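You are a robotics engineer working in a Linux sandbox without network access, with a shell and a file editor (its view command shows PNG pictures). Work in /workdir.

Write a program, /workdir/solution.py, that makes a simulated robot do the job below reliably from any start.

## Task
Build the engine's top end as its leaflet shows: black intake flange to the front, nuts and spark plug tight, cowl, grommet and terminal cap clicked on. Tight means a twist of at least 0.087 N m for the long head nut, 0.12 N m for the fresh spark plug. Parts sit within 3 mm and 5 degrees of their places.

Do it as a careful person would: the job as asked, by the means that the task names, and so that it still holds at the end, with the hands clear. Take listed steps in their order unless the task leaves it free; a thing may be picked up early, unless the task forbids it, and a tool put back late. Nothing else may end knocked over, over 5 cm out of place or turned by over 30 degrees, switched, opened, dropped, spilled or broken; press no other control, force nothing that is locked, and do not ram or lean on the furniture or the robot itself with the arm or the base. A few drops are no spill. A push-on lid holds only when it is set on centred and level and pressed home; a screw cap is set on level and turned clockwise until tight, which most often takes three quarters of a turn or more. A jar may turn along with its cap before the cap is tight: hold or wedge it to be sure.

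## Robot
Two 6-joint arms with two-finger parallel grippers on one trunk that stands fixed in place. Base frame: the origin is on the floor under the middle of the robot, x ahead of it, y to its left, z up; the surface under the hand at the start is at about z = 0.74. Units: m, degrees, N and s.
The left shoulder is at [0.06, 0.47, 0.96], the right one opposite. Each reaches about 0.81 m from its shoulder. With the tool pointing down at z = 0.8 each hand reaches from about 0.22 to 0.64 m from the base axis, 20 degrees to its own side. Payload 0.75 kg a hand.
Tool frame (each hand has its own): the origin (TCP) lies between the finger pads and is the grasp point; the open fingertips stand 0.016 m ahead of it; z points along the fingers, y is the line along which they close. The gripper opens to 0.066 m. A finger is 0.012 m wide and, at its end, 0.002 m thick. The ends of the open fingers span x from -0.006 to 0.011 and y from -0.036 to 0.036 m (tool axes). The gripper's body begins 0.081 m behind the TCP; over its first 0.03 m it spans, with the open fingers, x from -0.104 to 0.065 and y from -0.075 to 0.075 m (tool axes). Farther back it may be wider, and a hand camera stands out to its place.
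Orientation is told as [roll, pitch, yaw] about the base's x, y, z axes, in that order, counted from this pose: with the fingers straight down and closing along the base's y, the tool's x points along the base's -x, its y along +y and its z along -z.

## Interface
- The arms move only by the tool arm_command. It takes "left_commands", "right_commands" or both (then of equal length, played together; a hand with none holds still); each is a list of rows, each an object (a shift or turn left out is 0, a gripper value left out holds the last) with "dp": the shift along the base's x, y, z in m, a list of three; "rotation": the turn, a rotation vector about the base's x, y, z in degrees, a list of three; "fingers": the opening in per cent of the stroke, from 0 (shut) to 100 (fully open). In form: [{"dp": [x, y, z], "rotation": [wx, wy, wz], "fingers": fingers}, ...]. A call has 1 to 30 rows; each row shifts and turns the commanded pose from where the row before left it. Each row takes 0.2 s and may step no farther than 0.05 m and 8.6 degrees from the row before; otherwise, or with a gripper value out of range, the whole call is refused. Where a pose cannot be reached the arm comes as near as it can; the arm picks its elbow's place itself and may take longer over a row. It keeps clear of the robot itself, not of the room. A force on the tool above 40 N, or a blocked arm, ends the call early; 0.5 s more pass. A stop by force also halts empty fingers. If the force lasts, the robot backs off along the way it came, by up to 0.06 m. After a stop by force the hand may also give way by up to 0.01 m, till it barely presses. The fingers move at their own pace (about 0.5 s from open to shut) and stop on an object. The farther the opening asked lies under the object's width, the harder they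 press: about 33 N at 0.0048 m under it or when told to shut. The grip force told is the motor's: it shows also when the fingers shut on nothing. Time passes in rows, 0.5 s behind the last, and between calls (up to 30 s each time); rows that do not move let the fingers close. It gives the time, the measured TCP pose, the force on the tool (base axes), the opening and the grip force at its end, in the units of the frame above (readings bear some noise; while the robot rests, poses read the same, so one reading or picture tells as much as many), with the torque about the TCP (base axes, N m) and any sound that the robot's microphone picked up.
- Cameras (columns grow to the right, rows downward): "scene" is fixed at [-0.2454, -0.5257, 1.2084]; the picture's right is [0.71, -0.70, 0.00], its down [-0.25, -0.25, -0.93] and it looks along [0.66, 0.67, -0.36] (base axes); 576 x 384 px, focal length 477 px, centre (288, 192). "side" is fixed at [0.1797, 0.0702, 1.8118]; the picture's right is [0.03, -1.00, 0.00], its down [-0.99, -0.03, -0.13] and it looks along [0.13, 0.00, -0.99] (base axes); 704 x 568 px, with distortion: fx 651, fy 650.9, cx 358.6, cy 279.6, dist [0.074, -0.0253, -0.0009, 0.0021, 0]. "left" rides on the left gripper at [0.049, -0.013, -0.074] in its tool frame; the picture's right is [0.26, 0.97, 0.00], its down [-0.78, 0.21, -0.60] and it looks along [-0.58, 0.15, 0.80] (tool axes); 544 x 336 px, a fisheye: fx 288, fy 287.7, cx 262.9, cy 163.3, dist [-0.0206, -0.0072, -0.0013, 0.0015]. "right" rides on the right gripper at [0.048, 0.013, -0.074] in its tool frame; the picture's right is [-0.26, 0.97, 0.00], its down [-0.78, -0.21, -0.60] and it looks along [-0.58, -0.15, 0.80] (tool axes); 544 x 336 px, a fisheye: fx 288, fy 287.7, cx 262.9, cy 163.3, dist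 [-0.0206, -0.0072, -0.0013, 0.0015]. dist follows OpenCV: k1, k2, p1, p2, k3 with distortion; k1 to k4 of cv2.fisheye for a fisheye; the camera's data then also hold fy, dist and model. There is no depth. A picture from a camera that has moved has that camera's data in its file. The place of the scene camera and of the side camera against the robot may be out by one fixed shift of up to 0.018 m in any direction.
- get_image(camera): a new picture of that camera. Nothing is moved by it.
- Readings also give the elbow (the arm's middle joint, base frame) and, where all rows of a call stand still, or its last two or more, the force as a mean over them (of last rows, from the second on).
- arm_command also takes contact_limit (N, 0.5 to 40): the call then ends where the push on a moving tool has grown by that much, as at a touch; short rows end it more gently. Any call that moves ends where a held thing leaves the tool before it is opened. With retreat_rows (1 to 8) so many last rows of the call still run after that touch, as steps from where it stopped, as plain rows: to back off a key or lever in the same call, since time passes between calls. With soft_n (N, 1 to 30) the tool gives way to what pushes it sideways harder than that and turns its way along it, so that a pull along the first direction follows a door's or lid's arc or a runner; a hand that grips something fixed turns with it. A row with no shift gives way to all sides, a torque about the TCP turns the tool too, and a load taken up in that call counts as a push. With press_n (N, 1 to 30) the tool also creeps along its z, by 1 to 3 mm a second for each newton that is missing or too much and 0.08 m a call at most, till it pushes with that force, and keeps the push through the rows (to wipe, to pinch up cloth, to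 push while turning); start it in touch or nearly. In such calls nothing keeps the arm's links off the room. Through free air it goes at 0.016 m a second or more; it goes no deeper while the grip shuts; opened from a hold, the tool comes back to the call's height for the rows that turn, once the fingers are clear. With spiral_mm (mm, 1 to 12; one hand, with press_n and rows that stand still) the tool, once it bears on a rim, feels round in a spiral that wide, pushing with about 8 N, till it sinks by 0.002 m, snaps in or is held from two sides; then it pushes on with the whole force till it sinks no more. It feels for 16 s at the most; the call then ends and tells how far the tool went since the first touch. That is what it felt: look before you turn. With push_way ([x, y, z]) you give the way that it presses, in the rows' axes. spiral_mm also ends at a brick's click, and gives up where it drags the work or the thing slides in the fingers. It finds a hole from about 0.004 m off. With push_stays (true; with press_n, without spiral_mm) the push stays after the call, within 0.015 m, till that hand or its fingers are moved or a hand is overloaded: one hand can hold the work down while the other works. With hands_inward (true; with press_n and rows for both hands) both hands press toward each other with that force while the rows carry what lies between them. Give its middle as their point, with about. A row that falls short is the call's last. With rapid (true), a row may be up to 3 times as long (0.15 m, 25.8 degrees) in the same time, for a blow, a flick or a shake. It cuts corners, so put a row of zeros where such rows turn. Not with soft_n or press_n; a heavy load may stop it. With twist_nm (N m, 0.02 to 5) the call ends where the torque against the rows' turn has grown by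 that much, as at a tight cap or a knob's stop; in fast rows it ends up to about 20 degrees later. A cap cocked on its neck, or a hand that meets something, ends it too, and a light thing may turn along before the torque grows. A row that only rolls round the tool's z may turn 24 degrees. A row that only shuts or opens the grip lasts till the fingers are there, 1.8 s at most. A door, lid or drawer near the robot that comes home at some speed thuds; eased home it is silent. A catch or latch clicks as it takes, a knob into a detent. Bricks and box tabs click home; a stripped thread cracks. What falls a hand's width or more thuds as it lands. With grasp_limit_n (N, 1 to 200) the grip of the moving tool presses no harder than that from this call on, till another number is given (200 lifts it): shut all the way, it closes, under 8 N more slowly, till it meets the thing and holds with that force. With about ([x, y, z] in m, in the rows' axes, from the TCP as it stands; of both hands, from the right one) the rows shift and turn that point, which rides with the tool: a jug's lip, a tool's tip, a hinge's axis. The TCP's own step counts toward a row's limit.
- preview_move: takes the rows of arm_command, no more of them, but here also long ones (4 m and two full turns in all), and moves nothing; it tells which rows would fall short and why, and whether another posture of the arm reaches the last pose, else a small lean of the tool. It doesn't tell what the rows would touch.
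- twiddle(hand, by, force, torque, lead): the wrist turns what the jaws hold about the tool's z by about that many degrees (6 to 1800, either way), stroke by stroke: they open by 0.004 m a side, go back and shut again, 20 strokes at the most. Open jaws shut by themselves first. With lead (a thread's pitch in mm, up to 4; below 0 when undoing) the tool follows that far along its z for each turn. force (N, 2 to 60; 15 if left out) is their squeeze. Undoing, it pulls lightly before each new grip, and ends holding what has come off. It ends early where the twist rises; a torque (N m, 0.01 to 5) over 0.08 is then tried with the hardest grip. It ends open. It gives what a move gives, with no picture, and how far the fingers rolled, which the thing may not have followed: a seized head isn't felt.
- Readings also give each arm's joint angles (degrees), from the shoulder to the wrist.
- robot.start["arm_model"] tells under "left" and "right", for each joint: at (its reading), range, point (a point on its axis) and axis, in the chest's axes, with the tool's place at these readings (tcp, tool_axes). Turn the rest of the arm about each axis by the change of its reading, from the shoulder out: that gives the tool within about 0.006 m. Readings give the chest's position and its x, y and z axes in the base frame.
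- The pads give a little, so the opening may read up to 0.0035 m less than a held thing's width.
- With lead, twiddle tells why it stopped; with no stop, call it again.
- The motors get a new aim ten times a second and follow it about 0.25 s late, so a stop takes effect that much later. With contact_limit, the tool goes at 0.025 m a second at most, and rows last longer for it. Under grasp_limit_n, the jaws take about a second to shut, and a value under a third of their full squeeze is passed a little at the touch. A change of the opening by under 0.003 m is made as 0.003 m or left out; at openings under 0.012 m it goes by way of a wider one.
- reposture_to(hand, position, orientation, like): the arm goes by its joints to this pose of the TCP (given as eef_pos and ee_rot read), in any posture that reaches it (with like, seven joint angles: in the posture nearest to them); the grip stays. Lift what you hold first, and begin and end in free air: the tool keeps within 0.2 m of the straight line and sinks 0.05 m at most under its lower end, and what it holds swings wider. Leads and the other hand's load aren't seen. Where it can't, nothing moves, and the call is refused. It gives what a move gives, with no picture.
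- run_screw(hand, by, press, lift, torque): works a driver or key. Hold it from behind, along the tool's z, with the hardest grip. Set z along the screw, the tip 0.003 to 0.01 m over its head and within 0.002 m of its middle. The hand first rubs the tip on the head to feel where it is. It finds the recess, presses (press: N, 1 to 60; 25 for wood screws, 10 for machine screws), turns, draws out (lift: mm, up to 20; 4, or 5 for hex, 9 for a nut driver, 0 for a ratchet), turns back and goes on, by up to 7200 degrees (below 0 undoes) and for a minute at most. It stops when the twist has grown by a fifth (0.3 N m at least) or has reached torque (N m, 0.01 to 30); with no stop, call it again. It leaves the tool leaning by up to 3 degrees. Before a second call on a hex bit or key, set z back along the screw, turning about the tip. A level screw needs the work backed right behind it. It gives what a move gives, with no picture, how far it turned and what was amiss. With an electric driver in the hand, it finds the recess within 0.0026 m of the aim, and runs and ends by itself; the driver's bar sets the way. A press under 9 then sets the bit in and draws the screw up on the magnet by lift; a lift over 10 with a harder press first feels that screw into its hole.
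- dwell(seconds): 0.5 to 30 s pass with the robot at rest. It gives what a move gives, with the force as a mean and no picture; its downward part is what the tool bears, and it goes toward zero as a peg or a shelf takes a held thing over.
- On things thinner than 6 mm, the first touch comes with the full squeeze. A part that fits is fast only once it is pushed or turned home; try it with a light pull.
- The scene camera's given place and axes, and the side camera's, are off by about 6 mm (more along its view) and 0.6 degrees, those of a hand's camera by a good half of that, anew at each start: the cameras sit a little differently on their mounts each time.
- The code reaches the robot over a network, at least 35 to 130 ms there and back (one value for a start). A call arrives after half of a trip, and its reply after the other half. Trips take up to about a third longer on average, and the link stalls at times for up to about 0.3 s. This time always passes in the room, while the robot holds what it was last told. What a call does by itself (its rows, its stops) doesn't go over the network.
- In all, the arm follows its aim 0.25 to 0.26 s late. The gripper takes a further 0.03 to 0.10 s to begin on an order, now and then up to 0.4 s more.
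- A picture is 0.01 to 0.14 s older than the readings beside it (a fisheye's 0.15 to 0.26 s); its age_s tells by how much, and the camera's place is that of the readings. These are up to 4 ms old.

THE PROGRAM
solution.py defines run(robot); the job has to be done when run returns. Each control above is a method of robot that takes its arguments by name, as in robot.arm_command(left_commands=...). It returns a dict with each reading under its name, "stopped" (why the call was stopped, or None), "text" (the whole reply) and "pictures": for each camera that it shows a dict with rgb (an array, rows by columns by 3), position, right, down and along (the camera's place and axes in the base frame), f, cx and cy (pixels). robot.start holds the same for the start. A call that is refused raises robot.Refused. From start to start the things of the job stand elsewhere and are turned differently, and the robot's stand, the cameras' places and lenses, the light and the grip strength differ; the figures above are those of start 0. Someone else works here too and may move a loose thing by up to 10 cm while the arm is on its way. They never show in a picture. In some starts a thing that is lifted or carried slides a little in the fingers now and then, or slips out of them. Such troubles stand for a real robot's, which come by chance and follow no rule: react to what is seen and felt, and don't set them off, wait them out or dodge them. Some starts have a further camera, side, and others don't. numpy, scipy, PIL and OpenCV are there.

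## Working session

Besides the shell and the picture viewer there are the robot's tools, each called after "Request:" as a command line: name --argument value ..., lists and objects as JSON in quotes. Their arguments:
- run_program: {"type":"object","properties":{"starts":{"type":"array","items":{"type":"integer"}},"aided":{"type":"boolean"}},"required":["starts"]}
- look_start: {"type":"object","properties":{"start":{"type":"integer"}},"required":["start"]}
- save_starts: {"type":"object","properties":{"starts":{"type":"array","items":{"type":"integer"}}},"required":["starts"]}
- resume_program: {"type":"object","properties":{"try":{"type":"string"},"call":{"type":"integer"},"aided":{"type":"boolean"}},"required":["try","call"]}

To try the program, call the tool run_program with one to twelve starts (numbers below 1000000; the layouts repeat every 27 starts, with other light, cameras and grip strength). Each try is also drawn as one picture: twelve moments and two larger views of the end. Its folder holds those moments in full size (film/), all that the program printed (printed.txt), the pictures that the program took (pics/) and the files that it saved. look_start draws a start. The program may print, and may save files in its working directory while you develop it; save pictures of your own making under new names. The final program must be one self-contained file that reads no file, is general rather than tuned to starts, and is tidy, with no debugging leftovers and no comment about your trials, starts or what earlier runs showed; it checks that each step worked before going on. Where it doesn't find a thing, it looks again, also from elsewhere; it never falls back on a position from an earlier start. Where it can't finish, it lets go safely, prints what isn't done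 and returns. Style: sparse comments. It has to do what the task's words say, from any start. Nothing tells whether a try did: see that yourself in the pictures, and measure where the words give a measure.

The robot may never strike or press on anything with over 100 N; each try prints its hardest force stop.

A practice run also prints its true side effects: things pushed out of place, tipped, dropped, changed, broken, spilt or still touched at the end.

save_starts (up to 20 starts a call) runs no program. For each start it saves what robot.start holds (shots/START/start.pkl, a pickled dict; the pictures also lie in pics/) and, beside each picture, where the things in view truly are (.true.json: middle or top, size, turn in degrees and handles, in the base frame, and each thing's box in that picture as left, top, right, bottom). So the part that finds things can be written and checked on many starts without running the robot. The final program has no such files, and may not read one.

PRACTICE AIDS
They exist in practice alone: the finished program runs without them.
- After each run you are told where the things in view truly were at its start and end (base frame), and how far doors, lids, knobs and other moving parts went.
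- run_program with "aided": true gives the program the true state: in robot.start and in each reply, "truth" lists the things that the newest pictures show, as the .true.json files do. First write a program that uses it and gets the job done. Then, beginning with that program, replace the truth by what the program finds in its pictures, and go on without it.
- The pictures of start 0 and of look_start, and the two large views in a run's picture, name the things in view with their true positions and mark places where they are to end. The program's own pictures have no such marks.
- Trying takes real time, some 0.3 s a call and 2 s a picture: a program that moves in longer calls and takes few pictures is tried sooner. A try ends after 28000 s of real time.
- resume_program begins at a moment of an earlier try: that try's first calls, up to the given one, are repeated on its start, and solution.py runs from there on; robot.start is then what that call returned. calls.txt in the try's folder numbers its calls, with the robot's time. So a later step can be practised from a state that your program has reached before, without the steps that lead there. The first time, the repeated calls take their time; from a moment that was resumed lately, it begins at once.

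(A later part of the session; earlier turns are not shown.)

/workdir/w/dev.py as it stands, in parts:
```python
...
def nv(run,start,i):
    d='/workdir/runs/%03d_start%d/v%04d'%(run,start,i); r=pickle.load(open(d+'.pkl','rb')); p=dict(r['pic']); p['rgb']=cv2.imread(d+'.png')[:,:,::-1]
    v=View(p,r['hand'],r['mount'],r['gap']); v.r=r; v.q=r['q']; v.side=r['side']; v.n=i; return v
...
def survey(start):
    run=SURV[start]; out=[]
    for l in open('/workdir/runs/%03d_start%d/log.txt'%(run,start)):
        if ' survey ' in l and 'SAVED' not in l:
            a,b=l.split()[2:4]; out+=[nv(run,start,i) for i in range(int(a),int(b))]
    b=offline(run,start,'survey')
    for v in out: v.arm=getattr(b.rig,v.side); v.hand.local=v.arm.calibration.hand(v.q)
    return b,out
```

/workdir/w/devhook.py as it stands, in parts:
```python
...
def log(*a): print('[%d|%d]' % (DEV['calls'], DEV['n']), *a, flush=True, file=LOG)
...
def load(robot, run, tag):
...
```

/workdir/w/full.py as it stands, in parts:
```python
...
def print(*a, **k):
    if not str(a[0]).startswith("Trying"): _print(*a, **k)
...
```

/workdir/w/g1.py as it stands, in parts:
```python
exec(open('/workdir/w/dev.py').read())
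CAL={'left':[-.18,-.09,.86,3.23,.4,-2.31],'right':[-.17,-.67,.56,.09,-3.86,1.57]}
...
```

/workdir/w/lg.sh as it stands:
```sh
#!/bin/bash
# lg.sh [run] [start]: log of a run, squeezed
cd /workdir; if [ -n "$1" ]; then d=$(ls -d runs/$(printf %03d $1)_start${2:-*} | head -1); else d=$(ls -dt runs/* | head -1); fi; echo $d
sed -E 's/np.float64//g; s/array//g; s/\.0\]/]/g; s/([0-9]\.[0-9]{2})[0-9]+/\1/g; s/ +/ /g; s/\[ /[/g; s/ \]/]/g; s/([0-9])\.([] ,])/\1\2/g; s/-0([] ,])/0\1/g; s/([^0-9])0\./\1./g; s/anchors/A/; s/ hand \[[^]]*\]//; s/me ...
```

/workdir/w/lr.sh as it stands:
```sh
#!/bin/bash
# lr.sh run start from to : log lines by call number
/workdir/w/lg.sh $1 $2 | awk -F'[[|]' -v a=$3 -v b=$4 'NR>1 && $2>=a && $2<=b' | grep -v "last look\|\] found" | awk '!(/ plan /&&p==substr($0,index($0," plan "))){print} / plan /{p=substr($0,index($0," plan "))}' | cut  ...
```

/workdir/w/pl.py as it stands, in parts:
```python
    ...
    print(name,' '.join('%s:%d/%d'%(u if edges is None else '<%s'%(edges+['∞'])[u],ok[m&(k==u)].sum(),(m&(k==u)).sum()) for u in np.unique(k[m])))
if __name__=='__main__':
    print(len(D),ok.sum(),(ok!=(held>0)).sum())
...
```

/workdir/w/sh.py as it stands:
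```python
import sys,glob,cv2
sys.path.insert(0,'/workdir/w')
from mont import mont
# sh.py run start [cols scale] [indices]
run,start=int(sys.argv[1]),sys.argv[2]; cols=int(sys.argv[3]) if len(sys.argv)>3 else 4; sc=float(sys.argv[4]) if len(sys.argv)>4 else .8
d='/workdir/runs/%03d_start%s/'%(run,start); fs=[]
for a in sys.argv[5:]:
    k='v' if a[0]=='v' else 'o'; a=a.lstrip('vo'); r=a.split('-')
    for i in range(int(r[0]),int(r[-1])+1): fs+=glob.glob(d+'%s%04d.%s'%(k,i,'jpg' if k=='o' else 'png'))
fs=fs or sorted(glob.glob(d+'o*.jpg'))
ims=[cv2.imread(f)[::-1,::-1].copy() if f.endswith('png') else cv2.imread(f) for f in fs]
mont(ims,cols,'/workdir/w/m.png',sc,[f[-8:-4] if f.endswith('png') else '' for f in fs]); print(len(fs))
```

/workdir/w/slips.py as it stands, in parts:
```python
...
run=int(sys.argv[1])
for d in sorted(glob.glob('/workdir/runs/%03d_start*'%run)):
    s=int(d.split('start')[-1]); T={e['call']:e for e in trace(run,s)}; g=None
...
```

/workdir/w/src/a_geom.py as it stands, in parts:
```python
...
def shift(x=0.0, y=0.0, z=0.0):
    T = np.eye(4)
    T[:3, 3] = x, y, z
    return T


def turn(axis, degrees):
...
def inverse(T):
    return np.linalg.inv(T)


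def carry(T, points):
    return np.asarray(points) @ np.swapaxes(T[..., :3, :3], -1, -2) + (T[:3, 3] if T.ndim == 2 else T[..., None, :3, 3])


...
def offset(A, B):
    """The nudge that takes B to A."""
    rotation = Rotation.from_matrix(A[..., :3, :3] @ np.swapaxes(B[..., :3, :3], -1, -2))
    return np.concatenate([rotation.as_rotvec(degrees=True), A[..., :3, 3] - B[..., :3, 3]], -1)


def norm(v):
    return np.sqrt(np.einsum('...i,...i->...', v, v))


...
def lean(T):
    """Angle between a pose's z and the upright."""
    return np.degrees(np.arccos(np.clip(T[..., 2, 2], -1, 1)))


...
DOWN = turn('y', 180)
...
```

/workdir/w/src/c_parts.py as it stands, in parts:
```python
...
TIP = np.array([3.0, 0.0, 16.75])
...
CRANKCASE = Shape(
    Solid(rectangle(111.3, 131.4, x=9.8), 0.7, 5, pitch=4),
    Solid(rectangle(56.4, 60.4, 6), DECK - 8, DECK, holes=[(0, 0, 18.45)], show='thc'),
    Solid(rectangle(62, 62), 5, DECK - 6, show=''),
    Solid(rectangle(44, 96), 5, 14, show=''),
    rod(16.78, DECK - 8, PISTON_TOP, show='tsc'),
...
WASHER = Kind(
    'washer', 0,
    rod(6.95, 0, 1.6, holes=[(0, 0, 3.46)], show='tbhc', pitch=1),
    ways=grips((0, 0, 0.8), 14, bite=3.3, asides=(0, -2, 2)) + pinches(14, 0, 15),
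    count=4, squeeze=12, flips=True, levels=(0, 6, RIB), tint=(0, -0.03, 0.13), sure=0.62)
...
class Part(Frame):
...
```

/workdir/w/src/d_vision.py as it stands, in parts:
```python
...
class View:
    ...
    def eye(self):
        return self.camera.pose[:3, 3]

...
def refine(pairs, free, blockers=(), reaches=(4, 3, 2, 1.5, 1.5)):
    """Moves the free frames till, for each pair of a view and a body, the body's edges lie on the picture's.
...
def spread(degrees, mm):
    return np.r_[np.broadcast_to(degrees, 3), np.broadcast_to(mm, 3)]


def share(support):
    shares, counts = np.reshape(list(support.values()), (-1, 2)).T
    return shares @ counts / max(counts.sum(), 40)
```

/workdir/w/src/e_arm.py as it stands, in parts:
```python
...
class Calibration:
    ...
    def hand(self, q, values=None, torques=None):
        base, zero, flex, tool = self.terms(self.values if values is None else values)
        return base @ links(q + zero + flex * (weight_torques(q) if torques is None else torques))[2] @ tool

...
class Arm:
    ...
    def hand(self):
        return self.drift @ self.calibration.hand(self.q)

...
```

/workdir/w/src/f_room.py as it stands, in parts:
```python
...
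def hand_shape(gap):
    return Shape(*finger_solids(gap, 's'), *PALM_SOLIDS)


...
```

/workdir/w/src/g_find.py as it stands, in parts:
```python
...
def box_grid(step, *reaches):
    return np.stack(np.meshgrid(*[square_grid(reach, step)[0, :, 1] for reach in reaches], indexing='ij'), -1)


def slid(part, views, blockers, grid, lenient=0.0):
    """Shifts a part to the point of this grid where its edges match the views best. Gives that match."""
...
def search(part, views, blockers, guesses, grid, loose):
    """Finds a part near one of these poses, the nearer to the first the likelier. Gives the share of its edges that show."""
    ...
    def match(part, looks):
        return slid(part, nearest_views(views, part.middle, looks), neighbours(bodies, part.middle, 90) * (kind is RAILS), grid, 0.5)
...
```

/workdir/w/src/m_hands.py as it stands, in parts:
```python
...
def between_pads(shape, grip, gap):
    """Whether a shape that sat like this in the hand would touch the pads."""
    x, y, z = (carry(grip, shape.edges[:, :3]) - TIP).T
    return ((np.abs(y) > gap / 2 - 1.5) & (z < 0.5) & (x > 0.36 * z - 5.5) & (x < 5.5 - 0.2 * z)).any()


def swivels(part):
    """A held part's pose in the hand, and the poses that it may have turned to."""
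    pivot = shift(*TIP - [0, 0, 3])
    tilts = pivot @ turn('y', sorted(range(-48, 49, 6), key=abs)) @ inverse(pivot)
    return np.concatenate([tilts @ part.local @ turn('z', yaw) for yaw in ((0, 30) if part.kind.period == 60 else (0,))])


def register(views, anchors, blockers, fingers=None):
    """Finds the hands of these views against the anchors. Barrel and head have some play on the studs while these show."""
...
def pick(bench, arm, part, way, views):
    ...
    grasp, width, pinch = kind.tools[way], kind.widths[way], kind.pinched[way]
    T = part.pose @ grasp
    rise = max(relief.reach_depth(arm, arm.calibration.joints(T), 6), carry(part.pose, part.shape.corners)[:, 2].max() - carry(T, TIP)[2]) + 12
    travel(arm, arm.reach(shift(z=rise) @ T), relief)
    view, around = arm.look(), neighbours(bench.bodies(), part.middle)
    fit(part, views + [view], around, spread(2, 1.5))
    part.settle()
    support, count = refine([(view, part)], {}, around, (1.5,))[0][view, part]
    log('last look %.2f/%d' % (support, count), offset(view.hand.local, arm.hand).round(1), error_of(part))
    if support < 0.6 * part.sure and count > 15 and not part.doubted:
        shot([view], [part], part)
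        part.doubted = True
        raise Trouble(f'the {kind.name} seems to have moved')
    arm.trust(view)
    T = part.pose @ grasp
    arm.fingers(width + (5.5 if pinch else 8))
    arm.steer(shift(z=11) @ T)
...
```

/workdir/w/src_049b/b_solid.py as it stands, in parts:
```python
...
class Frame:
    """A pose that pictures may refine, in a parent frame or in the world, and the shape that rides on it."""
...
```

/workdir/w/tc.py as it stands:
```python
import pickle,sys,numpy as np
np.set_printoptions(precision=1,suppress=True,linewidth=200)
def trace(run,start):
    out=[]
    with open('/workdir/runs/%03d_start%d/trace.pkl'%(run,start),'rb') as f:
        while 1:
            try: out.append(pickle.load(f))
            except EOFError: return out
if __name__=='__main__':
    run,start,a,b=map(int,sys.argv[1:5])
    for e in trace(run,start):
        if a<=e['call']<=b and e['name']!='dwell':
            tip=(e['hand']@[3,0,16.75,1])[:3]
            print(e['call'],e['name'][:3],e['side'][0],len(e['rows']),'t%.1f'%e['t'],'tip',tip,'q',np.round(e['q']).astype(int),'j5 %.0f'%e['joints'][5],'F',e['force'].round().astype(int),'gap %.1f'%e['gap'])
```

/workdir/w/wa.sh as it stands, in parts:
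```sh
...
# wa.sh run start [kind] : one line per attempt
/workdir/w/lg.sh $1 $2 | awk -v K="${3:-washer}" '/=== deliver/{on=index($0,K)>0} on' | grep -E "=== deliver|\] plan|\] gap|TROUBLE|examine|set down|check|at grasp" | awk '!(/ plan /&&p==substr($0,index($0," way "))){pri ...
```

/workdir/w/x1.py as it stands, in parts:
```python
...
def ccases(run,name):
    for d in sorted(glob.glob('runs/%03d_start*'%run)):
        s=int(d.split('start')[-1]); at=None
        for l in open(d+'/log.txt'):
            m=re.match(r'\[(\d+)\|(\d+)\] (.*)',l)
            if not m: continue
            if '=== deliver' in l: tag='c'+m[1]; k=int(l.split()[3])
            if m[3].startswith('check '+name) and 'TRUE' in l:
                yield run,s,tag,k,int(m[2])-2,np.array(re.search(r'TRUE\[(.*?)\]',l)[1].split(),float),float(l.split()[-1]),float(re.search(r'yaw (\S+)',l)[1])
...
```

```bash
cd /workdir; cat > w/wm.py <<'EOF'
# harness: replay washer measures
exec(open('/workdir/w/dev.py').read())
import re
def traces(d):
    out={}
    with open(d+'/trace.pkl','rb') as f:
        while True:
            try: e=pickle.load(f); out[e['call']]=e
            except EOFError: break
    return out
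def vec(s): return np.array([float(x) for x in s.replace('[',' ').replace(']',' ').split()])
def attempts(run,start,name='washer'):
    d='/workdir/runs/%03d_start%d'%(run,start); tr=traces(d); cur=None; out=[]
    for l in open(d+'/log.txt'):
        m=re.match(r'\[(\d+)\|(\d+)\] (.*)',l)
        if not m: continue
        c,n,s=int(m[1]),int(m[2]),m[3]
        if s.startswith('=== deliver'):
            cur=dict(run=run,start=start,tag='c%d'%c,seat=int(s.split()[2]),M=[],C=[],watch=False) if name in s else None
            if cur: out.append(cur)
        elif cur is None: continue
        elif s.startswith('last look') and 'TRUE' in s:
            t=re.search(r'TRUE(\[.*?\]) err(\[.*?\]).*tilt (\S+)',s); cur['mid']=vec(t[1])+vec(t[2]); cur['tilt0']=float(t[3])
        elif s.startswith('gap '): cur['hand']=tr[c]['hand']
        elif s.startswith('watch'): cur['watch']=s
        elif s.startswith('measure') and 'TRUE' in s:
            t=re.search(r'TRUE(\[.*?\]) err(\[.*?\]).*tilt (\S+)',s); cur['M'].append((c,n,vec(t[1]),vec(t[2]),float(t[3])))
        elif s.startswith('check') or s.startswith('doubt'): cur['C'].append((c,n,s))
    return [a for a in out if a['M'] and 'hand' in a and 'mid' in a]
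def runs(*rs):
    return [(r,int(f.split('start')[1])) for r in rs for f in sorted(glob.glob('/workdir/runs/%03d_start*'%r))]
if __name__=='__main__':
  for run,start in runs(49,50,52):
    for a in attempts(run,start):
        loc=carry(inverse(a['hand']),a['mid']); loc[1]=0; row=[]
        for c,n,t,e,tl in a['M']:
            v=nv(run,start,n-1-bool(a['watch'])); p=carry(v.hand.local,loc)
            row.append('%s t%.0f ez%.1f'%((t-p).round(1),min(tl,180-tl),e[2]))
        print(run,start,a['tag'],'t%.0f'%a['tilt0'],'h%.0f'%lean(v.hand.local@DOWN),' | '.join(row[:4]).replace('  ',' ').replace('  ',' '))
EOF
OMP_NUM_THREADS=1 python w/wm.py | sed -E 's/\[ /[/g; s/ \]/]/g; s/([^0-9])0\./\1./g' | cut -c1-150
```

```text
49 162 c456 t0 h30 [-1.4 -1.5 -.7] t0 ez-.3 | [-.8 -2.7 -1.9] t1 ez-.6 | [-.3 -3.8 .4] t15 ez-2.7
49 162 c599 t0 h1 [1.9 1.7 -.4] t1 ez.4
49 162 c633 t0 h28 [-.5 .5 -.] t1 ez-2.4 | [.2 -1.4 -.] t2 ez-2.8 | [.5 -2.5 .3] t15 ez-.5
49 162 c720 t0 h11 [1.2 1.4 -.5] t1 ez-.6 | [.8 1.3 -.6] t3 ez-.6 | [1.4 1.1 .1] t6 ez-1.2
49 162 c859 t0 h10 [.7 .9 -.4] t2 ez-.5 | [1.3 1.2 -.7] t0 ez-.6 | [1.3 1.5 -.3] t2 ez-2.4
49 162 c1195 t180 h18 [.8 .5 -.2] t2 ez2.6
49 162 c1268 t180 h18 [1. .5 .3] t0 ez-.4
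49 162 c1368 t0 h19 [. -.6 -.5] t1 ez-.7 | [1.1 -2.3 -.9] t2 ez-.5
49 164 c567 t0 h33 [-1.5 -1.9 -1.3] t0 ez-.0 | [-.5 -.8 -1.1] t7 ez-.9 | [-1.2 -1.3 -1.1] t11 ez-.3 | [-1.7 -1.1 -.9] t13 ez-.8
49 164 c659 t0 h36 [1. .9 -.7] t2 ez-.1
49 164 c705 t0 h36 [.1 .2 -.1] t1 ez-.6 | [-.4 -.1 -.1] t2 ez-.5 | [-1. -.5 .9] t8 ez-.6
49 164 c760 t0 h22 [-.4 -1.3 -1.2] t1 ez.2 | [-.6 -.2 -.7] t4 ez-.4 | [-.5 -.6 -1.7] t2 ez.6
49 167 c526 t0 h16 [.6 .3 -.8] t1 ez-2.2 | [1.2 .4 -.1] t4 ez-3.4 | [.4 -.2 -.4] t13 ez-2.3
49 167 c577 t0 h15 [.9 .8 -1.2] t0 ez-.7 | [1.1 .2 -1.] t2 ez-1.2 | [1.1 1.2 -1.2] t1 ez-2.4 | [1.7 .8 -1.2] t3 ez-.3
49 167 c663 t0 h18 [-.3 -.5 -.1] t1 ez-.9 | [-.1 -.4 -.4] t3 ez-1.2 | [.5 .1 -.5] t5 ez-2.6
49 167 c725 t0 h13 [.2 .1 -.5] t1 ez-2.7 | [-.3 -.9 1.2] t19 ez-2.5
49 167 c778 t0 h13 [. -.5 -.8] t1 ez-2.2 | [.4 -1.2 -1.4] t4 ez-3.0
49 167 c826 t0 h13 [.2 -.8 .2] t1 ez-2.8 | [.2 -1. -.1] t4 ez-3.7
49 167 c903 t0 h2 [.2 .2 -1.1] t1 ez-.4 | [.5 -.6 .1] t4 ez-1.2 | [.6 . -.4] t6 ez-.6
49 167 c958 t0 h21 [.2 -. .5] t2 ez-1.3 | [.5 -.9 .3] t1 ez-1.6 | [.7 . .6] t1 ez-2.0
49 170 c583 t0 h35 [1.1 .7 -.5] t1 ez-.3 | [2.1 2.2 -1.] t1 ez-.7 | [1.1 2.2 -.7] t6 ez-.1
49 170 c647 t0 h35 [-. -.4 -.6] t1 ez-.2 | [1.3 1.8 -.4] t1 ez-1.6 | [1.5 2. -.2] t1 ez-.5
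49 170 c711 t0 h21 [.7 -.3 -.9] t1 ez-2.1 | [.4 .8 -.3] t3 ez-1.0 | [.4 2. .4] t5 ez-.9 | [.2 1.9 1.7] t33 ez-1.5
49 170 c867 t0 h54 [.9 .2 .1] t2 ez-.8 | [.7 2.9 -.1] t1 ez3.1 | [.2 1. 1.6] t45 ez4.4 | [.3 .7 1.] t24 ez1.3
49 179 c702 t0 h57 [.3 1. -3.9] t5 ez-.5 | [.5 1.4 -3.9] t7 ez-.2 | [1.6 1.4 -3.1] t9 ez-1.0
49 179 c820 t0 h35 [-.7 -.7 -.5] t1 ez.2 | [.5 -. -.1] t3 ez-.1 | [.3 -.1 .2] t1 ez-.4
49 179 c1179 t0 h57 [1.4 1.8 -4.1] t1 ez-1.4 | [.6 1.7 -3.5] t4 ez-1.5
50 216 c655 t0 h30 [.1 .1 -.2] t1 ez-.3 | [.2 .6 -.4] t0 ez.1 | [.2 .2 -.2] t1 ez-.3
50 216 c704 t0 h0 [4. 3.3 .5] t1 ez2.2
50 216 c780 t0 h11 [-.1 -.9 -.] t2 ez-.3 | [-.4 -. .5] t1 ez.2 | [.1 -.1 -.1] t2 ez.5
50 222 c534 t0 h18 [1.1 1.6 -.5] t1 ez-.3 | [.5 .8 -1.] t1 ez.1 | [.8 2. -.4] t1 ez-.1
50 222 c771 t0 h0 [2.5 1.7 -.2] t1 ez.4
50 222 c816 t0 h4 [.4 -. -.9] t7 ez.2 | [.1 .1 -.4] t6 ez-.6 | [.7 -.1 -.6] t8 ez.3
50 223 c585 t0 h31 [.1 .2 -.2] t0 ez-.1 | [.3 .1 -.] t1 ez.3 | [-.5 -.5 .3] t1 ez-.4
50 223 c643 t0 h10 [-.5 -.4 -.9] t2 ez-2.6 | [.3 -.9 -.6] t7 ez.0 | [.2 -.1 -.5] t3 ez-1.8
50 223 c784 t0 h0 [1.3 -.2 .4] t2 ez-.8
50 223 c908 t0 h26 [.1 .8 -1.5] t0 ez1.0 | [.2 -.4 -.4] t2 ez.2 | [.1 -.3 -.8] t2 ez.7
50 233 c559 t0 h63 [-.4 -.3 -.3] t3 ez-.1 | [-.3 -.9 -.2] t2 ez.2 | [-.4 -.4 -.] t4 ez.7 | [-.9 -.8 -.5] t8 ez.7
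50 233 c678 t0 h55 [.4 -.2 -1.4] t1 ez-.1 | [-.3 .5 -1.5] t1 ez.3 | [-.2 .1 -.3] t11 ez-.2
50 233 c926 t0 h50 [1.8 .3 -2.5] t1 ez.5 | [.7 .2 -1.3] t1 ez.2 | [1.6 .9 -1.7] t1 ez-2.1
50 233 c1001 t0 h54 [.7 .5 -2.9] t1 ez-.2 | [.9 .6 -2.9] t0 ez-.0 | [.1 1.5 -2.3] t1 ez-.4
50 240 c639 t0 h42 [-.2 -1.1 -.3] t1 ez.5 | [. -.8 -.1] t1 ez.2 | [.3 -.4 -.2] t1 ez.0
50 240 c693 t0 h2 [.4 -.6 -1.1] t3 ez.3 | [.6 -.8 -.5] t2 ez-.3 | [.3 -.6 -.9] t2 ez.2
50 240 c744 t0 h0 [1.5 1.4 -.5] t2 ez2.7
50 240 c785 t0 h9 [.2 .2 .] t4 ez.0 | [-.4 -.2 -.1] t2 ez-.1 | [.1 .1 -.3] t1 ez.0
52 243 c451 t0 h30 [1. .3 -.4] t0 ez-.1 | [.1 .1 .2] t1 ez-.2 | [.6 .1 .3] t2 ez-.0
52 243 c567 t0 h11 [.5 -.3 -.9] t0 ez.5 | [.3 -.3 -1.] t1 ez.5 | [.3 .5 -.5] t1 ez-2.8 | [.4 .4 -.2] t5 ez-.4
52 243 c665 t0 h11 [.6 .7 -.1] t0 ez-.3 | [.3 1.4 -.3] t1 ez-.5 | [1.2 1.2 -.8] t2 ez.8
52 243 c762 t0 h31 [.3 -.2 .2] t0 ez-.0 | [-.3 .1 .] t1 ez-.0 | [-.1 -.1 -.2] t1 ez-.1
52 243 c821 t43 h34 [.8 -.7 .] t4 ez.1 | [.4 -.3 -.] t2 ez.1 | [.5 -.2 .6] t3 ez.1
52 245 c518 t0 h37 [.2 .6 -.8] t0 ez.2 | [.2 .7 .] t0 ez.4 | [.1 .5 -.4] t4 ez.2
52 245 c580 t0 h23 [1.2 .6 -.3] t0 ez.7 | [1.1 1.3 -.8] t1 ez.4 | [.8 1.1 -.9] t1 ez.1
52 245 c655 t0 h30 [.6 1.1 -1.1] t1 ez.6 | [-. .2 -.5] t3 ez.2 | [.4 .5 -.7] t2 ez.5
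52 245 c751 t0 h36 [.2 -.3 .8] t0 ez-.4 | [-.4 .3 -.5] t1 ez.5 | [-.1 .5 -.1] t1 ez.4
52 249 c501 t0 h18 [.7 .6 -.4] t0 ez-.4 | [.4 .1 -.6] t2 ez.2 | [.2 -.5 -1.] t1 ez.4
52 249 c615 t0 h2 [.5 .9 -.7] t0 ez.8 | [.2 .5 -1.4] t6 ez.0 | [.5 .6 -.8] t3 ez.0
52 249 c712 t0 h10 [-.1 -.1 -.3] t0 ez-.2 | [.5 .6 -.5] t1 ez-.2 | [-.1 1.2 -.9] t5 ez.2
52 249 c877 t180 h11 [.3 -.4 -.2] t0 ez-2.9 | [-.2 -.3 -.6] t7 ez-.2 | [-.1 -.2 -.8] t2 ez.1
52 250 c577 t0 h27 [-.2 .3 -1.7] t0 ez-.3 | [-.2 -.3 -1.6] t4 ez-.1 | [-.1 -.3 -2.8] t9 ez-.9
52 250 c651 t0 h31 [.2 . -1.2] t0 ez.3 | [-.1 -.1 -.5] t1 ez-.2 | [-. .6 -.8] t0 ez.2
52 250 c752 t0 h12 [.8 -.1 -.1] t0 ez-3.3 | [.4 -.2 -1.] t6 ez-.8 | [-.1 .9 .8] t40 ez-.3
52 250 c814 t0 h8 [.7 .3 .3] t0 ez-3.3 | [1.1 .8 -.3] t7 ez-2.7 | [.8 .4 -.3] t4 ez-.5 | [.9 .8 -.9] t3 ez.2
52 250 c888 t47 h33 [.2 -.2 -.8] t2 ez1.9 | [.5 -.7 -.5] t3 ez-1.1 | [.3 -. -.2] t30 ez-2.3
52 250 c986 t0 h43 [.7 .7 .] t0 ez.6 | [-.5 .2 .] t2 ez1.2 | [-.8 -.3 .5] t12 ez.7 | [-1. -.3 1.] t1 ez.1
52 251 c516 t0 h36 [.2 .2 -.7] t1 ez-.6 | [.9 .5 .1] t1 ez-.5
52 251 c569 t0 h17 [1.2 .6 -.7] t0 ez.4 | [.7 .8 -.8] t3 ez.5 | [1.2 .7 -.2] t2 ez-.3
52 251 c656 t0 h37 [.1 .6 -.8] t0 ez.2 | [.3 -.2 -.3] t2 ez.1 | [.2 -.2 -1.] t2 ez.4
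52 251 c744 t0 h37 [-.3 -. -.3] t0 ez-.1 | [-.3 .9 -.5] t1 ez-.1 | [.5 1.2 -.8] t5 ez-1.3
52 251 c805 t0 h30 [.4 -.2 -.2] t0 ez-.5 | [-.6 . -.6] t3 ez.0
52 252 c485 t0 h19 [-.3 -.3 -.2] t0 ez-.0 | [.4 .2 -.4] t1 ez-.4 | [.3 .2 -.5] t4 ez-.0
52 252 c545 t0 h5 [.4 -.1 -.4] t0 ez-.2 | [.3 .7 -.6] t6 ez-.4 | [.3 .5 -1.1] t5 ez.6
52 252 c597 t0 h22 [.5 .2 .] t0 ez-5.5 | [.4 -.3 -.9] t11 ez-3.7
52 252 c777 t0 h11 [.4 .4 -.4] t0 ez-.0 | [-.1 .6 -.6] t3 ez-.1 | [-.2 1. -.2] t1 ez-.7
52 253 c549 t0 h37 [-.1 -.5 -.4] t0 ez.1 | [.5 -.3 -.] t1 ez-.4 | [.3 .1 -.2] t3 ez-.4
52 253 c628 t0 h25 [-.1 -.1 -.5] t0 ez.6 | [.6 .2 -.4] t1 ez.1 | [-.1 -.1 -.5] t1 ez.1
52 253 c678 t0 h36 [1.3 -.2 .3] t0 ez-.2 | [1. .1 -.] t1 ez.3 | [.4 -. .3] t2 ez-.1
52 253 c785 t0 h42 [.8 -.2 -.1] t0 ez.4 | [. .3 .8] t0 ez-.6 | [. . -.1] t0 ez.1
52 257 c461 t0 h53 [.2 .2 -.8] t0 ez-1.2 | [.1 .3 -.] t10 ez-1.4 | [-. .4 -.9] t11 ez-1.0 | [-.1 -.1 .2] t1 ez-1.9
52 257 c540 t0 h40 [.3 .2 -.2] t0 ez-.3 | [.2 .8 -.7] t1 ez.2 | [.4 1.3 -.3] t1 ez-.3
52 257 c600 t0 h37 [.5 -1.1 .1] t0 ez-.4 | [1.4 -.9 -.6] t2 ez.3 | [1.9 -1.6 -1.1] t2 ez.7
52 257 c695 t0 h37 [-.3 .4 .4] t0 ez-.5 | [-.3 -.8 .8] t2 ez-.4 | [-1. .9 1.1] t3 ez-.4
52 263 c495 t0 h43 [-.1 .2 -.5] t0 ez-.1 | [-. -. .6] t0 ez-.6 | [-.5 . -.1] t1 ez-.0
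52 263 c565 t0 h30 [.3 -. -.5] t0 ez.0 | [.6 1. -.2] t2 ez-.5 | [.4 .8 -.2] t0 ez-.5
52 263 c628 t0 h42 [-.2 .5 .3] t0 ez-.7 | [-.1 .3 .1] t1 ez.1 | [-.8 . .4] t1 ez-.5
52 263 c748 t0 h53 [-.3 .6 .1] t1 ez-.6 | [.2 .6 .2] t1 ez.0
52 264 c463 t0 h30 [-. -.3 -.5] t0 ez.3 | [.3 .5 -.3] t1 ez-.7 | [.3 .8 .] t0 ez.3
52 264 c517 t0 h7 [.5 .3 -.3] t1 ez-.2 | [1.2 .1 -.5] t2 ez-.0 | [.4 .4 -1.] t12 ez-1.3 | [. -.3 -1.2] t5 ez-.1
52 264 c599 t0 h31 [.5 .4 -.4] t0 ez.2 | [.4 -.1 -.1] t1 ez.3 | [-.2 .2 -.7] t1 ez.4
52 264 c812 t0 h36 [-.2 .7 -.6] t0 ez.3 | [-.3 .6 -.2] t2 ez.5 | [-.6 .8 -.7] t1 ez-.1
52 267 c725 t0 h1 [.7 .1 -.7] t0 ez-.1 | [.2 .8 -1.] t7 ez.8 | [1.5 -.2 -.5] t1 ez-1.8
52 267 c784 t0 h2 [-.1 .4 -1.] t0 ez.9 | [-.1 -.2 -1.7] t5 ez3.2 | [4.1 1.9 -.3] t90 ez-4.9
52 267 c897 t0 h2 [-.3 -. -.7] t0 ez.6 | [-.3 .2 -.6] t5 ez.7 | [4.3 -1.4 -3.2] t90 ez.5
52 267 c1059 t0 h2 [-.3 -.3 -1.2] t0 ez.8 | [-.4 .1 -.5] t2 ez.2 | [-.1 -.4 -1.3] t1 ez.9
52 267 c1129 t0 h6 [.3 -.9 -.8] t0 ez.3 | [1. -.2 -1.1] t6 ez.5 | [.1 -.5 -1.1] t4 ez.6
```

```bash
cd /workdir; cat > w/wm2.py <<'EOF'
__name__='x'; exec(open('/workdir/w/wm.py').read())
out=[]
for run,start in runs(49,50,52)[int(sys.argv[1])::2]:
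    for a in attempts(run,start):
        if not a['watch']: continue
        anchors=[Frame(np.eye(4),CRANKCASE)]+[p for p in st(run,start,a['tag']) if p.mounted]; a['hands']=[]
        for c,n,t,e,tl in a['M']:
            views=[nv(run,start,n-2),nv(run,start,n-1)]; own=views[0]
            part=Part(WASHER,shift(*t+e-[0,0,.8])); fingers=Frame(np.eye(4),hand_shape(own.gap),own.hand)
            register(views,anchors,[fingers,part],fingers); a['hands'].append([v.hand.local for v in views])
        out.append(a)
pickle.dump(out,open('/workdir/w/wm%s.pkl'%sys.argv[1],'wb'))
EOF
export OMP_NUM_THREADS=1; time (python w/wm2.py 0 & python w/wm2.py 1; wait)
cat > w/wm3.py <<'EOF'
__name__='x'; exec(open('/workdir/w/wm.py').read())
A=sum([pickle.load(open('/workdir/w/wm%d.pkl'%i,'rb')) for i in (0,1)],[])
def cands(part,views,blockers,loose,reaches):
    pairs=[(v,part) for v in views]; g=swivels(part); reach=5.3; grid=box_grid(reach/14,reach,.8,reach); small=box_grid(.4,1.2,.8,1.2)
    def fitted(guess):
        part.local=guess; s=refine(pairs,{part:(guess,loose)},blockers,reaches)[0]; return [s[p] for p in pairs],part.local
    def moved(guess,grid):
        part.local=guess; return slid(part,views,blockers,grid),part.local
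    return [fitted(g[0])]+[fitted(p) for G in (grid,small) for _,p in sorted([moved(x,G) for x in g],key=lambda m:-m[0])[:4]]
def variant(kind,part,views,blockers):
    before=part.local
    if kind[0]=='own':
        views=views[:1]
    loose=spread([2,5,2],[kind[1],.7,kind[1]])
    C=cands(part,views,blockers,loose,kind[2])
    def score(c):
        return share(dict(enumerate(c[0])))-norm(offset(c[1],before)/spread(*kind[3]))-(not between_pads(part.shape,c[1],views[0].gap))
    part.local=max(C,key=score)[1]
V=eval(sys.argv[1]); res={k:[] for k in V}
for a in A:
    run,start=a['run'],a['start']; anchors=[Frame(np.eye(4),CRANKCASE)]+[p for p in st(run,start,a['tag']) if p.mounted]
    VS=[[nv(run,start,n-2),nv(run,start,n-1)] for c,n,*_ in a['M']]
    for vs,hs in zip(VS,a['hands']):
        for v,h in zip(vs,hs): v.hand.local=h
    loc=carry(inverse(a['hand']),a['mid']); loc[1]=0
    H=a['hand'] if a['tilt0'] in (0,180) else VS[0][0].hand.local
    up=H[2,:3]*[1,0,1]; T0=shift(*loc)@turn('y',np.degrees(np.arctan2(up[0],up[2])))@shift(z=-.8)
    for k in V:
        part=Part(WASHER,T0)
        for (c,n,t,e,tl),views in zip(a['M'],VS):
            tl=min(tl,180-tl)
            if tl>60: break
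            own=views[0]; part.parent=own.hand; fingers=Frame(np.eye(4),hand_shape(own.gap),own.hand)
            if k[0]=='log': res[k].append(np.r_[e,0,run,start,n]); continue
            variant(k,part,views,anchors+[fingers]); res[k].append(np.r_[part.middle-t,lean(part.pose)-tl,run,start,n])
for k in V:
    r=np.array(res[k]); l=norm(r[:,:2]); print(k,len(r),'lat rms %.2f >1.2 %d >1.8 %d | z rms %.2f >1.3 %d >2.2 %d | lean rms %.1f >12 %d'%((l**2).mean()**.5,(l>1.2).sum(),(l>1.8).sum(),(r[:,2]**2).mean()**.5,(abs(r[:,2])>1.3).sum(),(abs(r[:,2])>2.2).sum(),(r[:,3]**2).mean()**.5,(abs(r[:,3])>12).sum()),flush=True)
    if len(sys.argv)>2: print(r[(l>1.8)|(abs(r[:,2])>2)|(abs(r[:,3])>14)].round(1))
EOF
time (python w/wm3.py "[('log',),('both',1.5,(2,2,1.5,1.5),(300,25)),('own',.3,(2,2,1.5,1.5),(300,25))]" & python w/wm3.py "[('both',.3,(1.5,1.5),(300,25)),('both',.3,(1.5,1.5),(300,12))]"; wait)
```

```text
('log',) 277 lat rms 1.48 >1.2 71 >1.8 44 | z rms 1.17 >1.3 45 >2.2 28 | lean rms 0.0 >12 0
('both', 1.5, (2, 2, 1.5, 1.5), (300, 25)) 277 lat rms 0.64 >1.2 10 >1.8 1 | z rms 0.47 >1.3 4 >2.2 0 | lean rms 3.6 >12 7
('own', 0.3, (2, 2, 1.5, 1.5), (300, 25)) 277 lat rms 1.05 >1.2 56 >1.8 25 | z rms 1.07 >1.3 27 >2.2 6 | lean rms 6.3 >12 15
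('both', 0.3, (1.5, 1.5), (300, 25)) 277 lat rms 0.63 >1.2 6 >1.8 2 | z rms 0.45 >1.3 4 >2.2 0 | lean rms 3.5 >12 4
('both', 0.3, (1.5, 1.5), (300, 12)) 277 lat rms 0.67 >1.2 12 >1.8 4 | z rms 0.55 >1.3 8 >2.2 3 | lean rms 3.6 >12 2
real	0m29.090s
user	0m50.008s
sys	0m1.338s

real	2m17.956s
user	4m22.817s
sys	0m1.374s
```

```bash
cd /workdir; w/lr.sh 52 267 817 861 170; w/lr.sh 52 267 935 965 170; python w/tc.py 52 267 946 960 | cut -c1-110; w/lr.sh 52 250 915 940 170;  w/lr.sh 52 250 1015 1076 150
```

```text
[820|149] watch [240 10 70 0] 46
[825|151] M .63/60 .68/76 A .73 .59 grip [.9 -4.4 .2 .1 .1 .5] at [-20 -19.2 173.1] lean 4.5 gap 13.5 F [-3 3 -1] TRUE[-20 -19 173] err[0 -.1 .9] tilt 0
[830|153] M .70/60 .47/80 A .65 .63 grip [-1.2 6 -.1 .7 -.2 -1.5] at [-21 -20.1 167.4] lean 6.1 gap 13.5 F [-6 6 -1] TRUE[-21 -21 165] err[0 .8 3.2] tilt 5
[836|153] hover [-.2 0 .2 -.1 .4 2.1]
[840|155] M .33/21 .31/59 A .71 .59 grip [-1.1 -2.8 -.1 -3.7 -.2 5.9] at [-20.7 -23.8 146.3] lean 3.3 gap 6.9 F [-1 2 2] TRUE[-16 -19 152] err[-4.7 -4.7 -4.9] tilt 90
[840|155] TROUBLE the washer does not show in the fingers
[843|155] STOP arm_command stopped in row 1 (left hand): the held thing left the tool; the commanded pose is now the Md one []
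[843|155] TROUBLE the washer slipped from the fingers
[847|155] doubt .00 [0 0 7.3] 0
[861|157] check washer .29 [.7 .2 -.3] lean 4.2 yaw -104 TRUE[-18 -21 154] err[-1.3 1.2 -7.2] tilt 73
[861|157] TROUBLE the washer is not on its seat
[861|157] === deliver 5 washer t=1158 real 1457
[861|157] plan washer right cost 64 direct 160 pick 23 way 63 w 14 end 0 tilt 0 stage [-156 -159 15] lean 0
[935|163] watch [240 10 25 0] 58
[940|165] M .53/57 .58/76 A .63 .58 grip [1.4 5.2 -.3 .6 -.3 -.2] at [-20.1 -20.8 173.8] lean 5.1 gap 12.6 F [-4 3 -1] TRUE[-20 -20 174] err[-.1 -.8 .6] tilt 0
[945|167] M .57/56 .56/80 A .61 .56 grip [.5 -4.6 -.2 .1 .1 .2] at [-19.3 -19.7 164.9] lean 4.9 gap 12.6 F [3 -4 1] TRUE[-19 -19 165] err[-.4 -.7 .7] tilt 5
[953|167] hover [-.3 .1 -.1 .2 -.5 2.3]
[957|169] M .38/32 .49/57 A .59 .57 grip [-.8 -39.9 0 3.1 .6 2.9] at [-22.8 -22.2 151.9] lean 39.7 gap 7.2 F [4 -4 6] TRUE[-15 -22 152] err[-8.2 -.5 .5] tilt 90
[959|169] TROUBLE the washer has turned in the fingers
[961|169] STOP reposture_to stopped (left hand): the held thing left the tool; the commanded pose is now the Md one []
[961|169] TROUBLE the washer slipped from the fingers
[961|169] STOPPED the washer could not be fitted
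[965|169] === deliver 6 washer t=1322 real 1719
[965|169] plan washer right cost 90 direct 165 pick 51 way 64 w 14 end 0 tilt 0 stage [-156 -159 15] lean 0
946 rep l 0 t1305.2 tip [-20.6 -19.2 159.4] q [-41  44  49   0  88 -71] j5 88 F [-5  5 -2] gap 12.6
947 rep l 0 t1306.0 tip [-20.1 -20.6 153. ] q [-41  44  51  -1  86 -71] j5 86 F [ 6 -5  5] gap 12.6
948 rep l 0 t1306.9 tip [-22.1 -18.7 158.9] q [-41  44  50  -1  88 -71] j5 88 F [-2  2 -2] gap 12.6
949 rep l 0 t1307.8 tip [-22.2 -21.3 154.1] q [-41  44  50  -1  87 -71] j5 87 F [2 0 2] gap 12.6
950 rep l 0 t1308.6 tip [-21.5 -19.3 162. ] q [-41  44  49  -1  88 -71] j5 88 F [ 3 -3  0] gap 12.6
951 rep l 0 t1309.5 tip [-20.9 -19.5 154.7] q [-41  44  50  -1  87 -71] j5 87 F [ 1 -1  2] gap 12.6
952 rep l 0 t1310.3 tip [-22.3 -20.8 162.7] q [-41  44  49  -1  88 -71] j5 88 F [-3  1  0] gap 12.6
953 rep l 0 t1311.2 tip [-21.1 -20.7 153. ] q [-41  44  50  -1  86 -71] j5 86 F [ 3 -4  4] gap 12.6
954 rep l 0 t1312.6 tip [-21.1 -21.4 148.3] q [-41  44  51  -1  85 -72] j5 85 F [ 4 -3  6] gap 7.2
958 rep l 0 t1315.4 tip [-21.4 -21.4 148.8] q [-41  44  51  -1  86 -72] j5 86 F [ -3   3 -12] gap 7.5
959 rep l 0 t1316.2 tip [-22.  -21.8 152.8] q [-41  44  50  -1  87 -72] j5 87 F [  2  -2 -15] gap 7.5
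960 rep l 0 t1317.1 tip [-22.3 -22.1 153.9] q [-41  44  50  -1  87 -72] j5 87 F [ 4 -3 -5] gap 6.9
[916|173] watch [240 10 -79 40] 115
[921|175] M .72/58 .44/34 A .70 .43 grip [-.7 .3 .5 1 0 -2.1] at [-22.1 21.2 173.1] lean .9 gap 13.4 F [-4 -5 -1] TRUE[-20 20 172] err[-2.1 1.2 1.9] tilt 2
[926|177] M .72/61 .28/25 A .69 .44 grip [-.3 -3.2 .4 -2.6 -.4 5.2] at [-14.1 17.3 163.1] lean 3.4 gap 13.4 F [-6 -6 -1] TRUE[-17 18 165] err[2.8 -.7 -1.1] tilt 3
[934|177] hover [-.3 -.2 .1 0 -.1 3]
[938|179] M .66/58 .15/27 A .60 .43 grip [.3 -36.7 .1 -1.5 -.2 1.4] at [-17.9 19.7 153] lean 37.3 gap 13.4 F [5 5 3] TRUE[-22 21 156] err[3.6 -1.2 -2.3] tilt 30
[940|179] TROUBLE the washer has turned in the fingers
[1018|185] watch [240 30 -109 -40] 99
[1023|187] M .55/55 .45/29 A .71 .52 grip [-.3 2 .3 .4 .1 -1.1] at [-20 19.7 172.8] lean 2.0 gap 12.6 F [7 6 0] TRUE[-19 20 173] err[-1 -.3 .6] tilt 0
[1028|189] M .62/55 .39/28 A .67 .53 grip [.3 0 -.2 .2 0 -.4] at [-19.6 19.9 167.4] lean .3 gap 12.6 F [6 8 1] TRUE[-19 20 167] err[-.6 -.1 1.2] tilt 
[1030|189] hover [-.2 -.3 .2 .1 .1 2.8]
[1034|191] M .59/49 .39/28 A .61 .57 grip [0 12.6 -.2 -.2 .1 -.4] at [-20.5 20.6 155] lean 12.2 gap 12.5 F [0 1 5] TRUE[-20 20 155] err[-.3 .6 .7] til
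[1038|191] hover [-.3 -.2 0 0 .4 4]
[1042|193] M .69/49 .47/36 A .60 .56 grip [-.5 -.3 .2 -.1 -.3 .4] at [-20 19.8 155.3] lean .8 gap 12.5 F [-1 1 4] TRUE[-20 20 156] err[0 -.2 .1] tilt 
[1046|193] hover [-.3 -.3 .3 -.3 -.3 3.7]
[1050|195] M .51/49 .42/38 A .60 .58 grip [.4 4 -.3 -.4 .3 .5] at [-19.2 20.1 155.5] lean 3.5 gap 12.5 F [-2 0 6] TRUE[-19 20 156] err[-.2 .1 .3] tilt
[1054|195] hover [.2 .1 -.1 .6 .7 3.8]
[1058|197] M .68/50 .49/35 A .57 .58 grip [-.2 .5 .2 .1 .1 -.1] at [-19.9 21 155.4] lean .7 gap 12.6 F [-1 -1 5] TRUE[-20 20 156] err[.1 1 .2] tilt 1
[1062|197] hover [.6 .1 -.2 -.9 -.1 2.7]
[1066|199] M .65/49 .42/38 A .56 .58 grip [-.4 .5 0 -.2 -.1 .1] at [-20.3 20.1 155.4] lean .9 gap 12.5 F [-3 -2 2] TRUE[-20 20 156] err[-.3 .1 .2] til
[1070|199] hover [.6 .2 -.3 1 -.1 3.8]
[1074|201] M .62/47 .41/34 A .58 .58 grip [.3 17.5 -.3 .2 -.6 .9] at [-18.7 19.5 154.7] lean 17.1 gap 12.5 F [-2 0 8] TRUE[-19 20 156] err[.5 -.5 -.6]
[1076|201] TROUBLE the washer has turned in the fingers
```

```bash
cd /workdir; sed -n '/JOINT_LOW/,$p' w/src/a_geom.py | head -75; python - <<'EOF'
__name__='x'; exec(open('/workdir/w/wm.py').read())
tr=traces('/workdir/runs/052_start267')
for c in range(933,955):
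    if c in tr and tr[c]['side']=='left' and tr[c]['name']!='dwell':
        e=tr[c]; like=e['opts'].get('like'); print(c,e['q'].round(1),None if like is None else (np.delete(like,2)*[-1,1,1,-1,1,-1]-e['q']).round(2),'lean %.1f'%lean(e['hand']@DOWN),carry(e['hand'],TIP).round(1))
EOF
```

```text
JOINT_LOW = np.array([-170, -95, 25, -165, 12, -168])
JOINT_HIGH = np.array([170, 68, 165, 165, 121, 168])


def links(q):
    """Poses of the elbow, the wrist and the tool."""
    q = np.moveaxis(np.asarray(q, float), -1, 0)
    elbow = turn('z', q[0]) @ turn('y', q[1]) @ shift(ELBOW_SET, 0, UPPER_ARM) @ turn('y', q[2])
    wrist = elbow @ shift(z=FOREARM) @ turn('z', q[3]) @ turn('y', q[4])
    return elbow, wrist, wrist @ turn('z', q[5]) @ shift(z=HAND)


def joints_for(T):
    """Joint angles for tool poses, elbow up and wrist bent forward; the arm is stretched where they are out of reach."""
    w = T[..., :3, 3] - HAND * T[..., :3, 2]
    upper, bend = np.hypot(UPPER_ARM, ELBOW_SET), np.arctan2(ELBOW_SET, UPPER_ARM)
    c = (norm(w) ** 2 - upper ** 2 - FOREARM ** 2) / (2 * upper * FOREARM)
    e = np.arccos(np.clip(c, -1, 1))
    q0 = heading(w)
    q1 = np.degrees(np.arctan2(norm(w[..., :2]), w[..., 2])
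                    - np.arctan2(FOREARM * np.sin(e), upper + FOREARM * np.cos(e)) - bend)
    q2 = np.degrees(e + bend)
    M = turn('y', -q1 - q2) @ turn('z', -q0) @ T
    return np.stack([q0, q1, q2, heading(M[..., :2, 2]), lean(M),
                     np.degrees(np.arctan2(M[..., 2, 1], -M[..., 2, 0]))], -1)


def joint_margin(q):
    return np.minimum(q - JOINT_LOW, JOINT_HIGH - q).min(-1)


def weight_torques(q):
    """Rough torque of the arm's own weight on each joint, N m."""
    q = np.asarray(q, float)
    elbow, wrist, tool = links(q)
    e, w = elbow[..., :3, 3], wrist[..., :3, 3]
    hand = (tool @ [-10, 0, -90, 1])[..., :3]
    masses = [(1, 0.8, 0.7 * e), (2, 0.75, 0.45 * e + 0.55 * w), (5, 0.75, hand)]
    joints = [(1, 0 * e, elbow[..., :3, 1]), (2, e, elbow[..., :3, 1]), (3, e, elbow[..., :3, 2]), (4, w, wrist[..., :3, 1])]
    out = np.zeros_like(q)
    for j, origin, axis in joints:
        for last, mass, centre in masses:
            if last >= j:
                arm = centre - origin
                out[..., j] += mass * 9.81e-3 * (arm[..., 0] * axis[..., 1] - arm[..., 1] * axis[..., 0])
    return out
933 [-60.8  55.   51.4  -1.2  72.7 -61.4] [-0.03 -2.15 -1.02  0.28  0.38 -0.03] lean 0.3 [-157.4 -158.    40.1]
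934 [-40.7  41.8  51.8  -1.4  85.6 -71.3] None lean 0.1 [-21.3 -20.9 168. ]
935 [-40.7  41.8  51.9  -1.4  85.5 -71.3] [ 0.03 -0.09 -1.15 -0.28  0.44  0.17] lean 0.1 [-21.4 -20.9 167.9]
941 [-41.2  41.9  52.2  -0.1  85.  -71.9] [-0.1  -1.34  0.04  0.19 -0.19 -0.11] lean 1.6 [-20.7 -21.2 165.1]
942 [-42.6  41.9  53.6   3.6  83.7 -73.5] [-0.14 -1.27 -0.19  0.42  0.02 -0.1 ] lean 5.3 [-20.6 -20.4 158.4]
946 [-40.9  44.   49.5  -0.4  87.7 -71.4] [ 0.02 -0.37 -1.01 -0.22  0.24  0.31] lean 2.4 [-20.6 -19.2 159.4]
947 [-40.9  44.   50.7  -0.6  86.1 -71.4] [ 0.01 -1.3  -0.23 -0.32  0.23  0.19] lean 1.9 [-20.1 -20.6 153. ]
948 [-40.9  43.9  49.8  -0.7  87.8 -71.3] [-0.03 -1.18 -1.52 -0.26  0.56  0.24] lean 2.5 [-22.1 -18.7 158.9]
949 [-40.9  44.2  50.1  -1.1  86.9 -71.2] [ 0.05 -0.43  0.03 -0.   -0.13 -0.02] lean 2.1 [-22.2 -21.3 154.1]
950 [-40.9  43.8  49.3  -0.5  88.1 -71.2] [ 0.   -2.16 -0.91  0.14  0.15 -0.23] lean 2.3 [-21.5 -19.3 162. ]
951 [-40.9  44.   50.3  -0.6  86.8 -71.2] [-0.03 -0.3  -0.1  -0.26 -0.09 -0.24] lean 2.2 [-20.9 -19.5 154.7]
952 [-40.9  44.   48.8  -1.   88.4 -71.5] [ 0.   -1.29 -0.56  0.11 -0.11 -0.  ] lean 2.2 [-22.3 -20.8 162.7]
953 [-40.9  44.2  50.4  -0.8  86.5 -71.1] [ 0.01 -1.46 -0.06  0.32  0.11 -0.08] lean 2.0 [-21.1 -20.7 153. ]
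954 [-41.   44.1  51.4  -0.7  85.3 -71.7] [ 0.1  -1.26  0.13  0.11 -0.02  0.04] lean 1.8 [-21.1 -21.4 148.3]
```

```bash
cd /workdir; python w/sh.py 52 250 4 1 191-192 195-196; cp w/m.png w/m1.png;  python w/sh.py 52 267 4 1 153-154 167-168; python - <<'EOF'
import cv2,numpy as np
cv2.imwrite('/workdir/w/m.png',np.r_[cv2.imread('/workdir/w/m1.png'),cv2.imread('/workdir/w/m.png')])
EOF
python w/tc.py 52 250 1029 1047 | cut -c1-110
```

```text
4
4
1029 rep r 0 t1305.6 tip [-18.1  20.1 161.8] q [ 47  48  45 -16  73  52] j5 73 F [6 6 0] gap 12.6
1030 rep r 0 t1306.4 tip [-18.   20.  154.7] q [ 47  48  46 -16  72  52] j5 72 F [1 1 1] gap 12.6
1031 rep r 0 t1307.2 tip [-18.4  20.2 149.8] q [ 47  48  47 -17  70  53] j5 70 F [0 1 6] gap 12.6
1035 rep r 0 t1309.9 tip [-18.3  19.8 152.6] q [ 47  48  46 -17  71  52] j5 71 F [0 0 0] gap 12.6
1036 rep r 0 t1310.7 tip [-18.1  19.5 158. ] q [ 47  48  45 -17  72  52] j5 73 F [ 1  0 -2] gap 12.6
1037 rep r 0 t1311.8 tip [-17.3  20.6 162.3] q [ 50  42  61 -31  59  66] j5 59 F [5 6 0] gap 12.6
1038 rep r 0 t1312.6 tip [-17.   20.2 156.1] q [ 50  42  61 -32  58  66] j5 58 F [1 1 2] gap 12.6
1039 rep r 0 t1313.4 tip [-17.2  20.3 150.6] q [ 50  43  62 -33  57  67] j5 57 F [-1 -1  5] gap 12.5
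1043 rep r 0 t1316.1 tip [-17.4  19.5 154.6] q [ 50  42  62 -33  58  67] j5 58 F [ 2  2 -2] gap 12.6
1044 rep r 0 t1316.9 tip [-17.1  19.  158.8] q [ 50  42  62 -33  58  67] j5 58 F [ 1  0 -2] gap 12.6
1045 rep r 0 t1317.7 tip [-17.7  18.7 161.4] q [ 50  43  60 -32  60  66] j5 60 F [-4 -5 -1] gap 12.6
1046 rep r 0 t1318.5 tip [-17.7  19.8 155.9] q [ 50  43  61 -32  59  66] j5 59 F [0 1 1] gap 12.6
1047 rep r 0 t1319.3 tip [-16.9  20.  150.9] q [ 50  43  61 -33  58  67] j5 58 F [-2  1  6] gap 12.6
```

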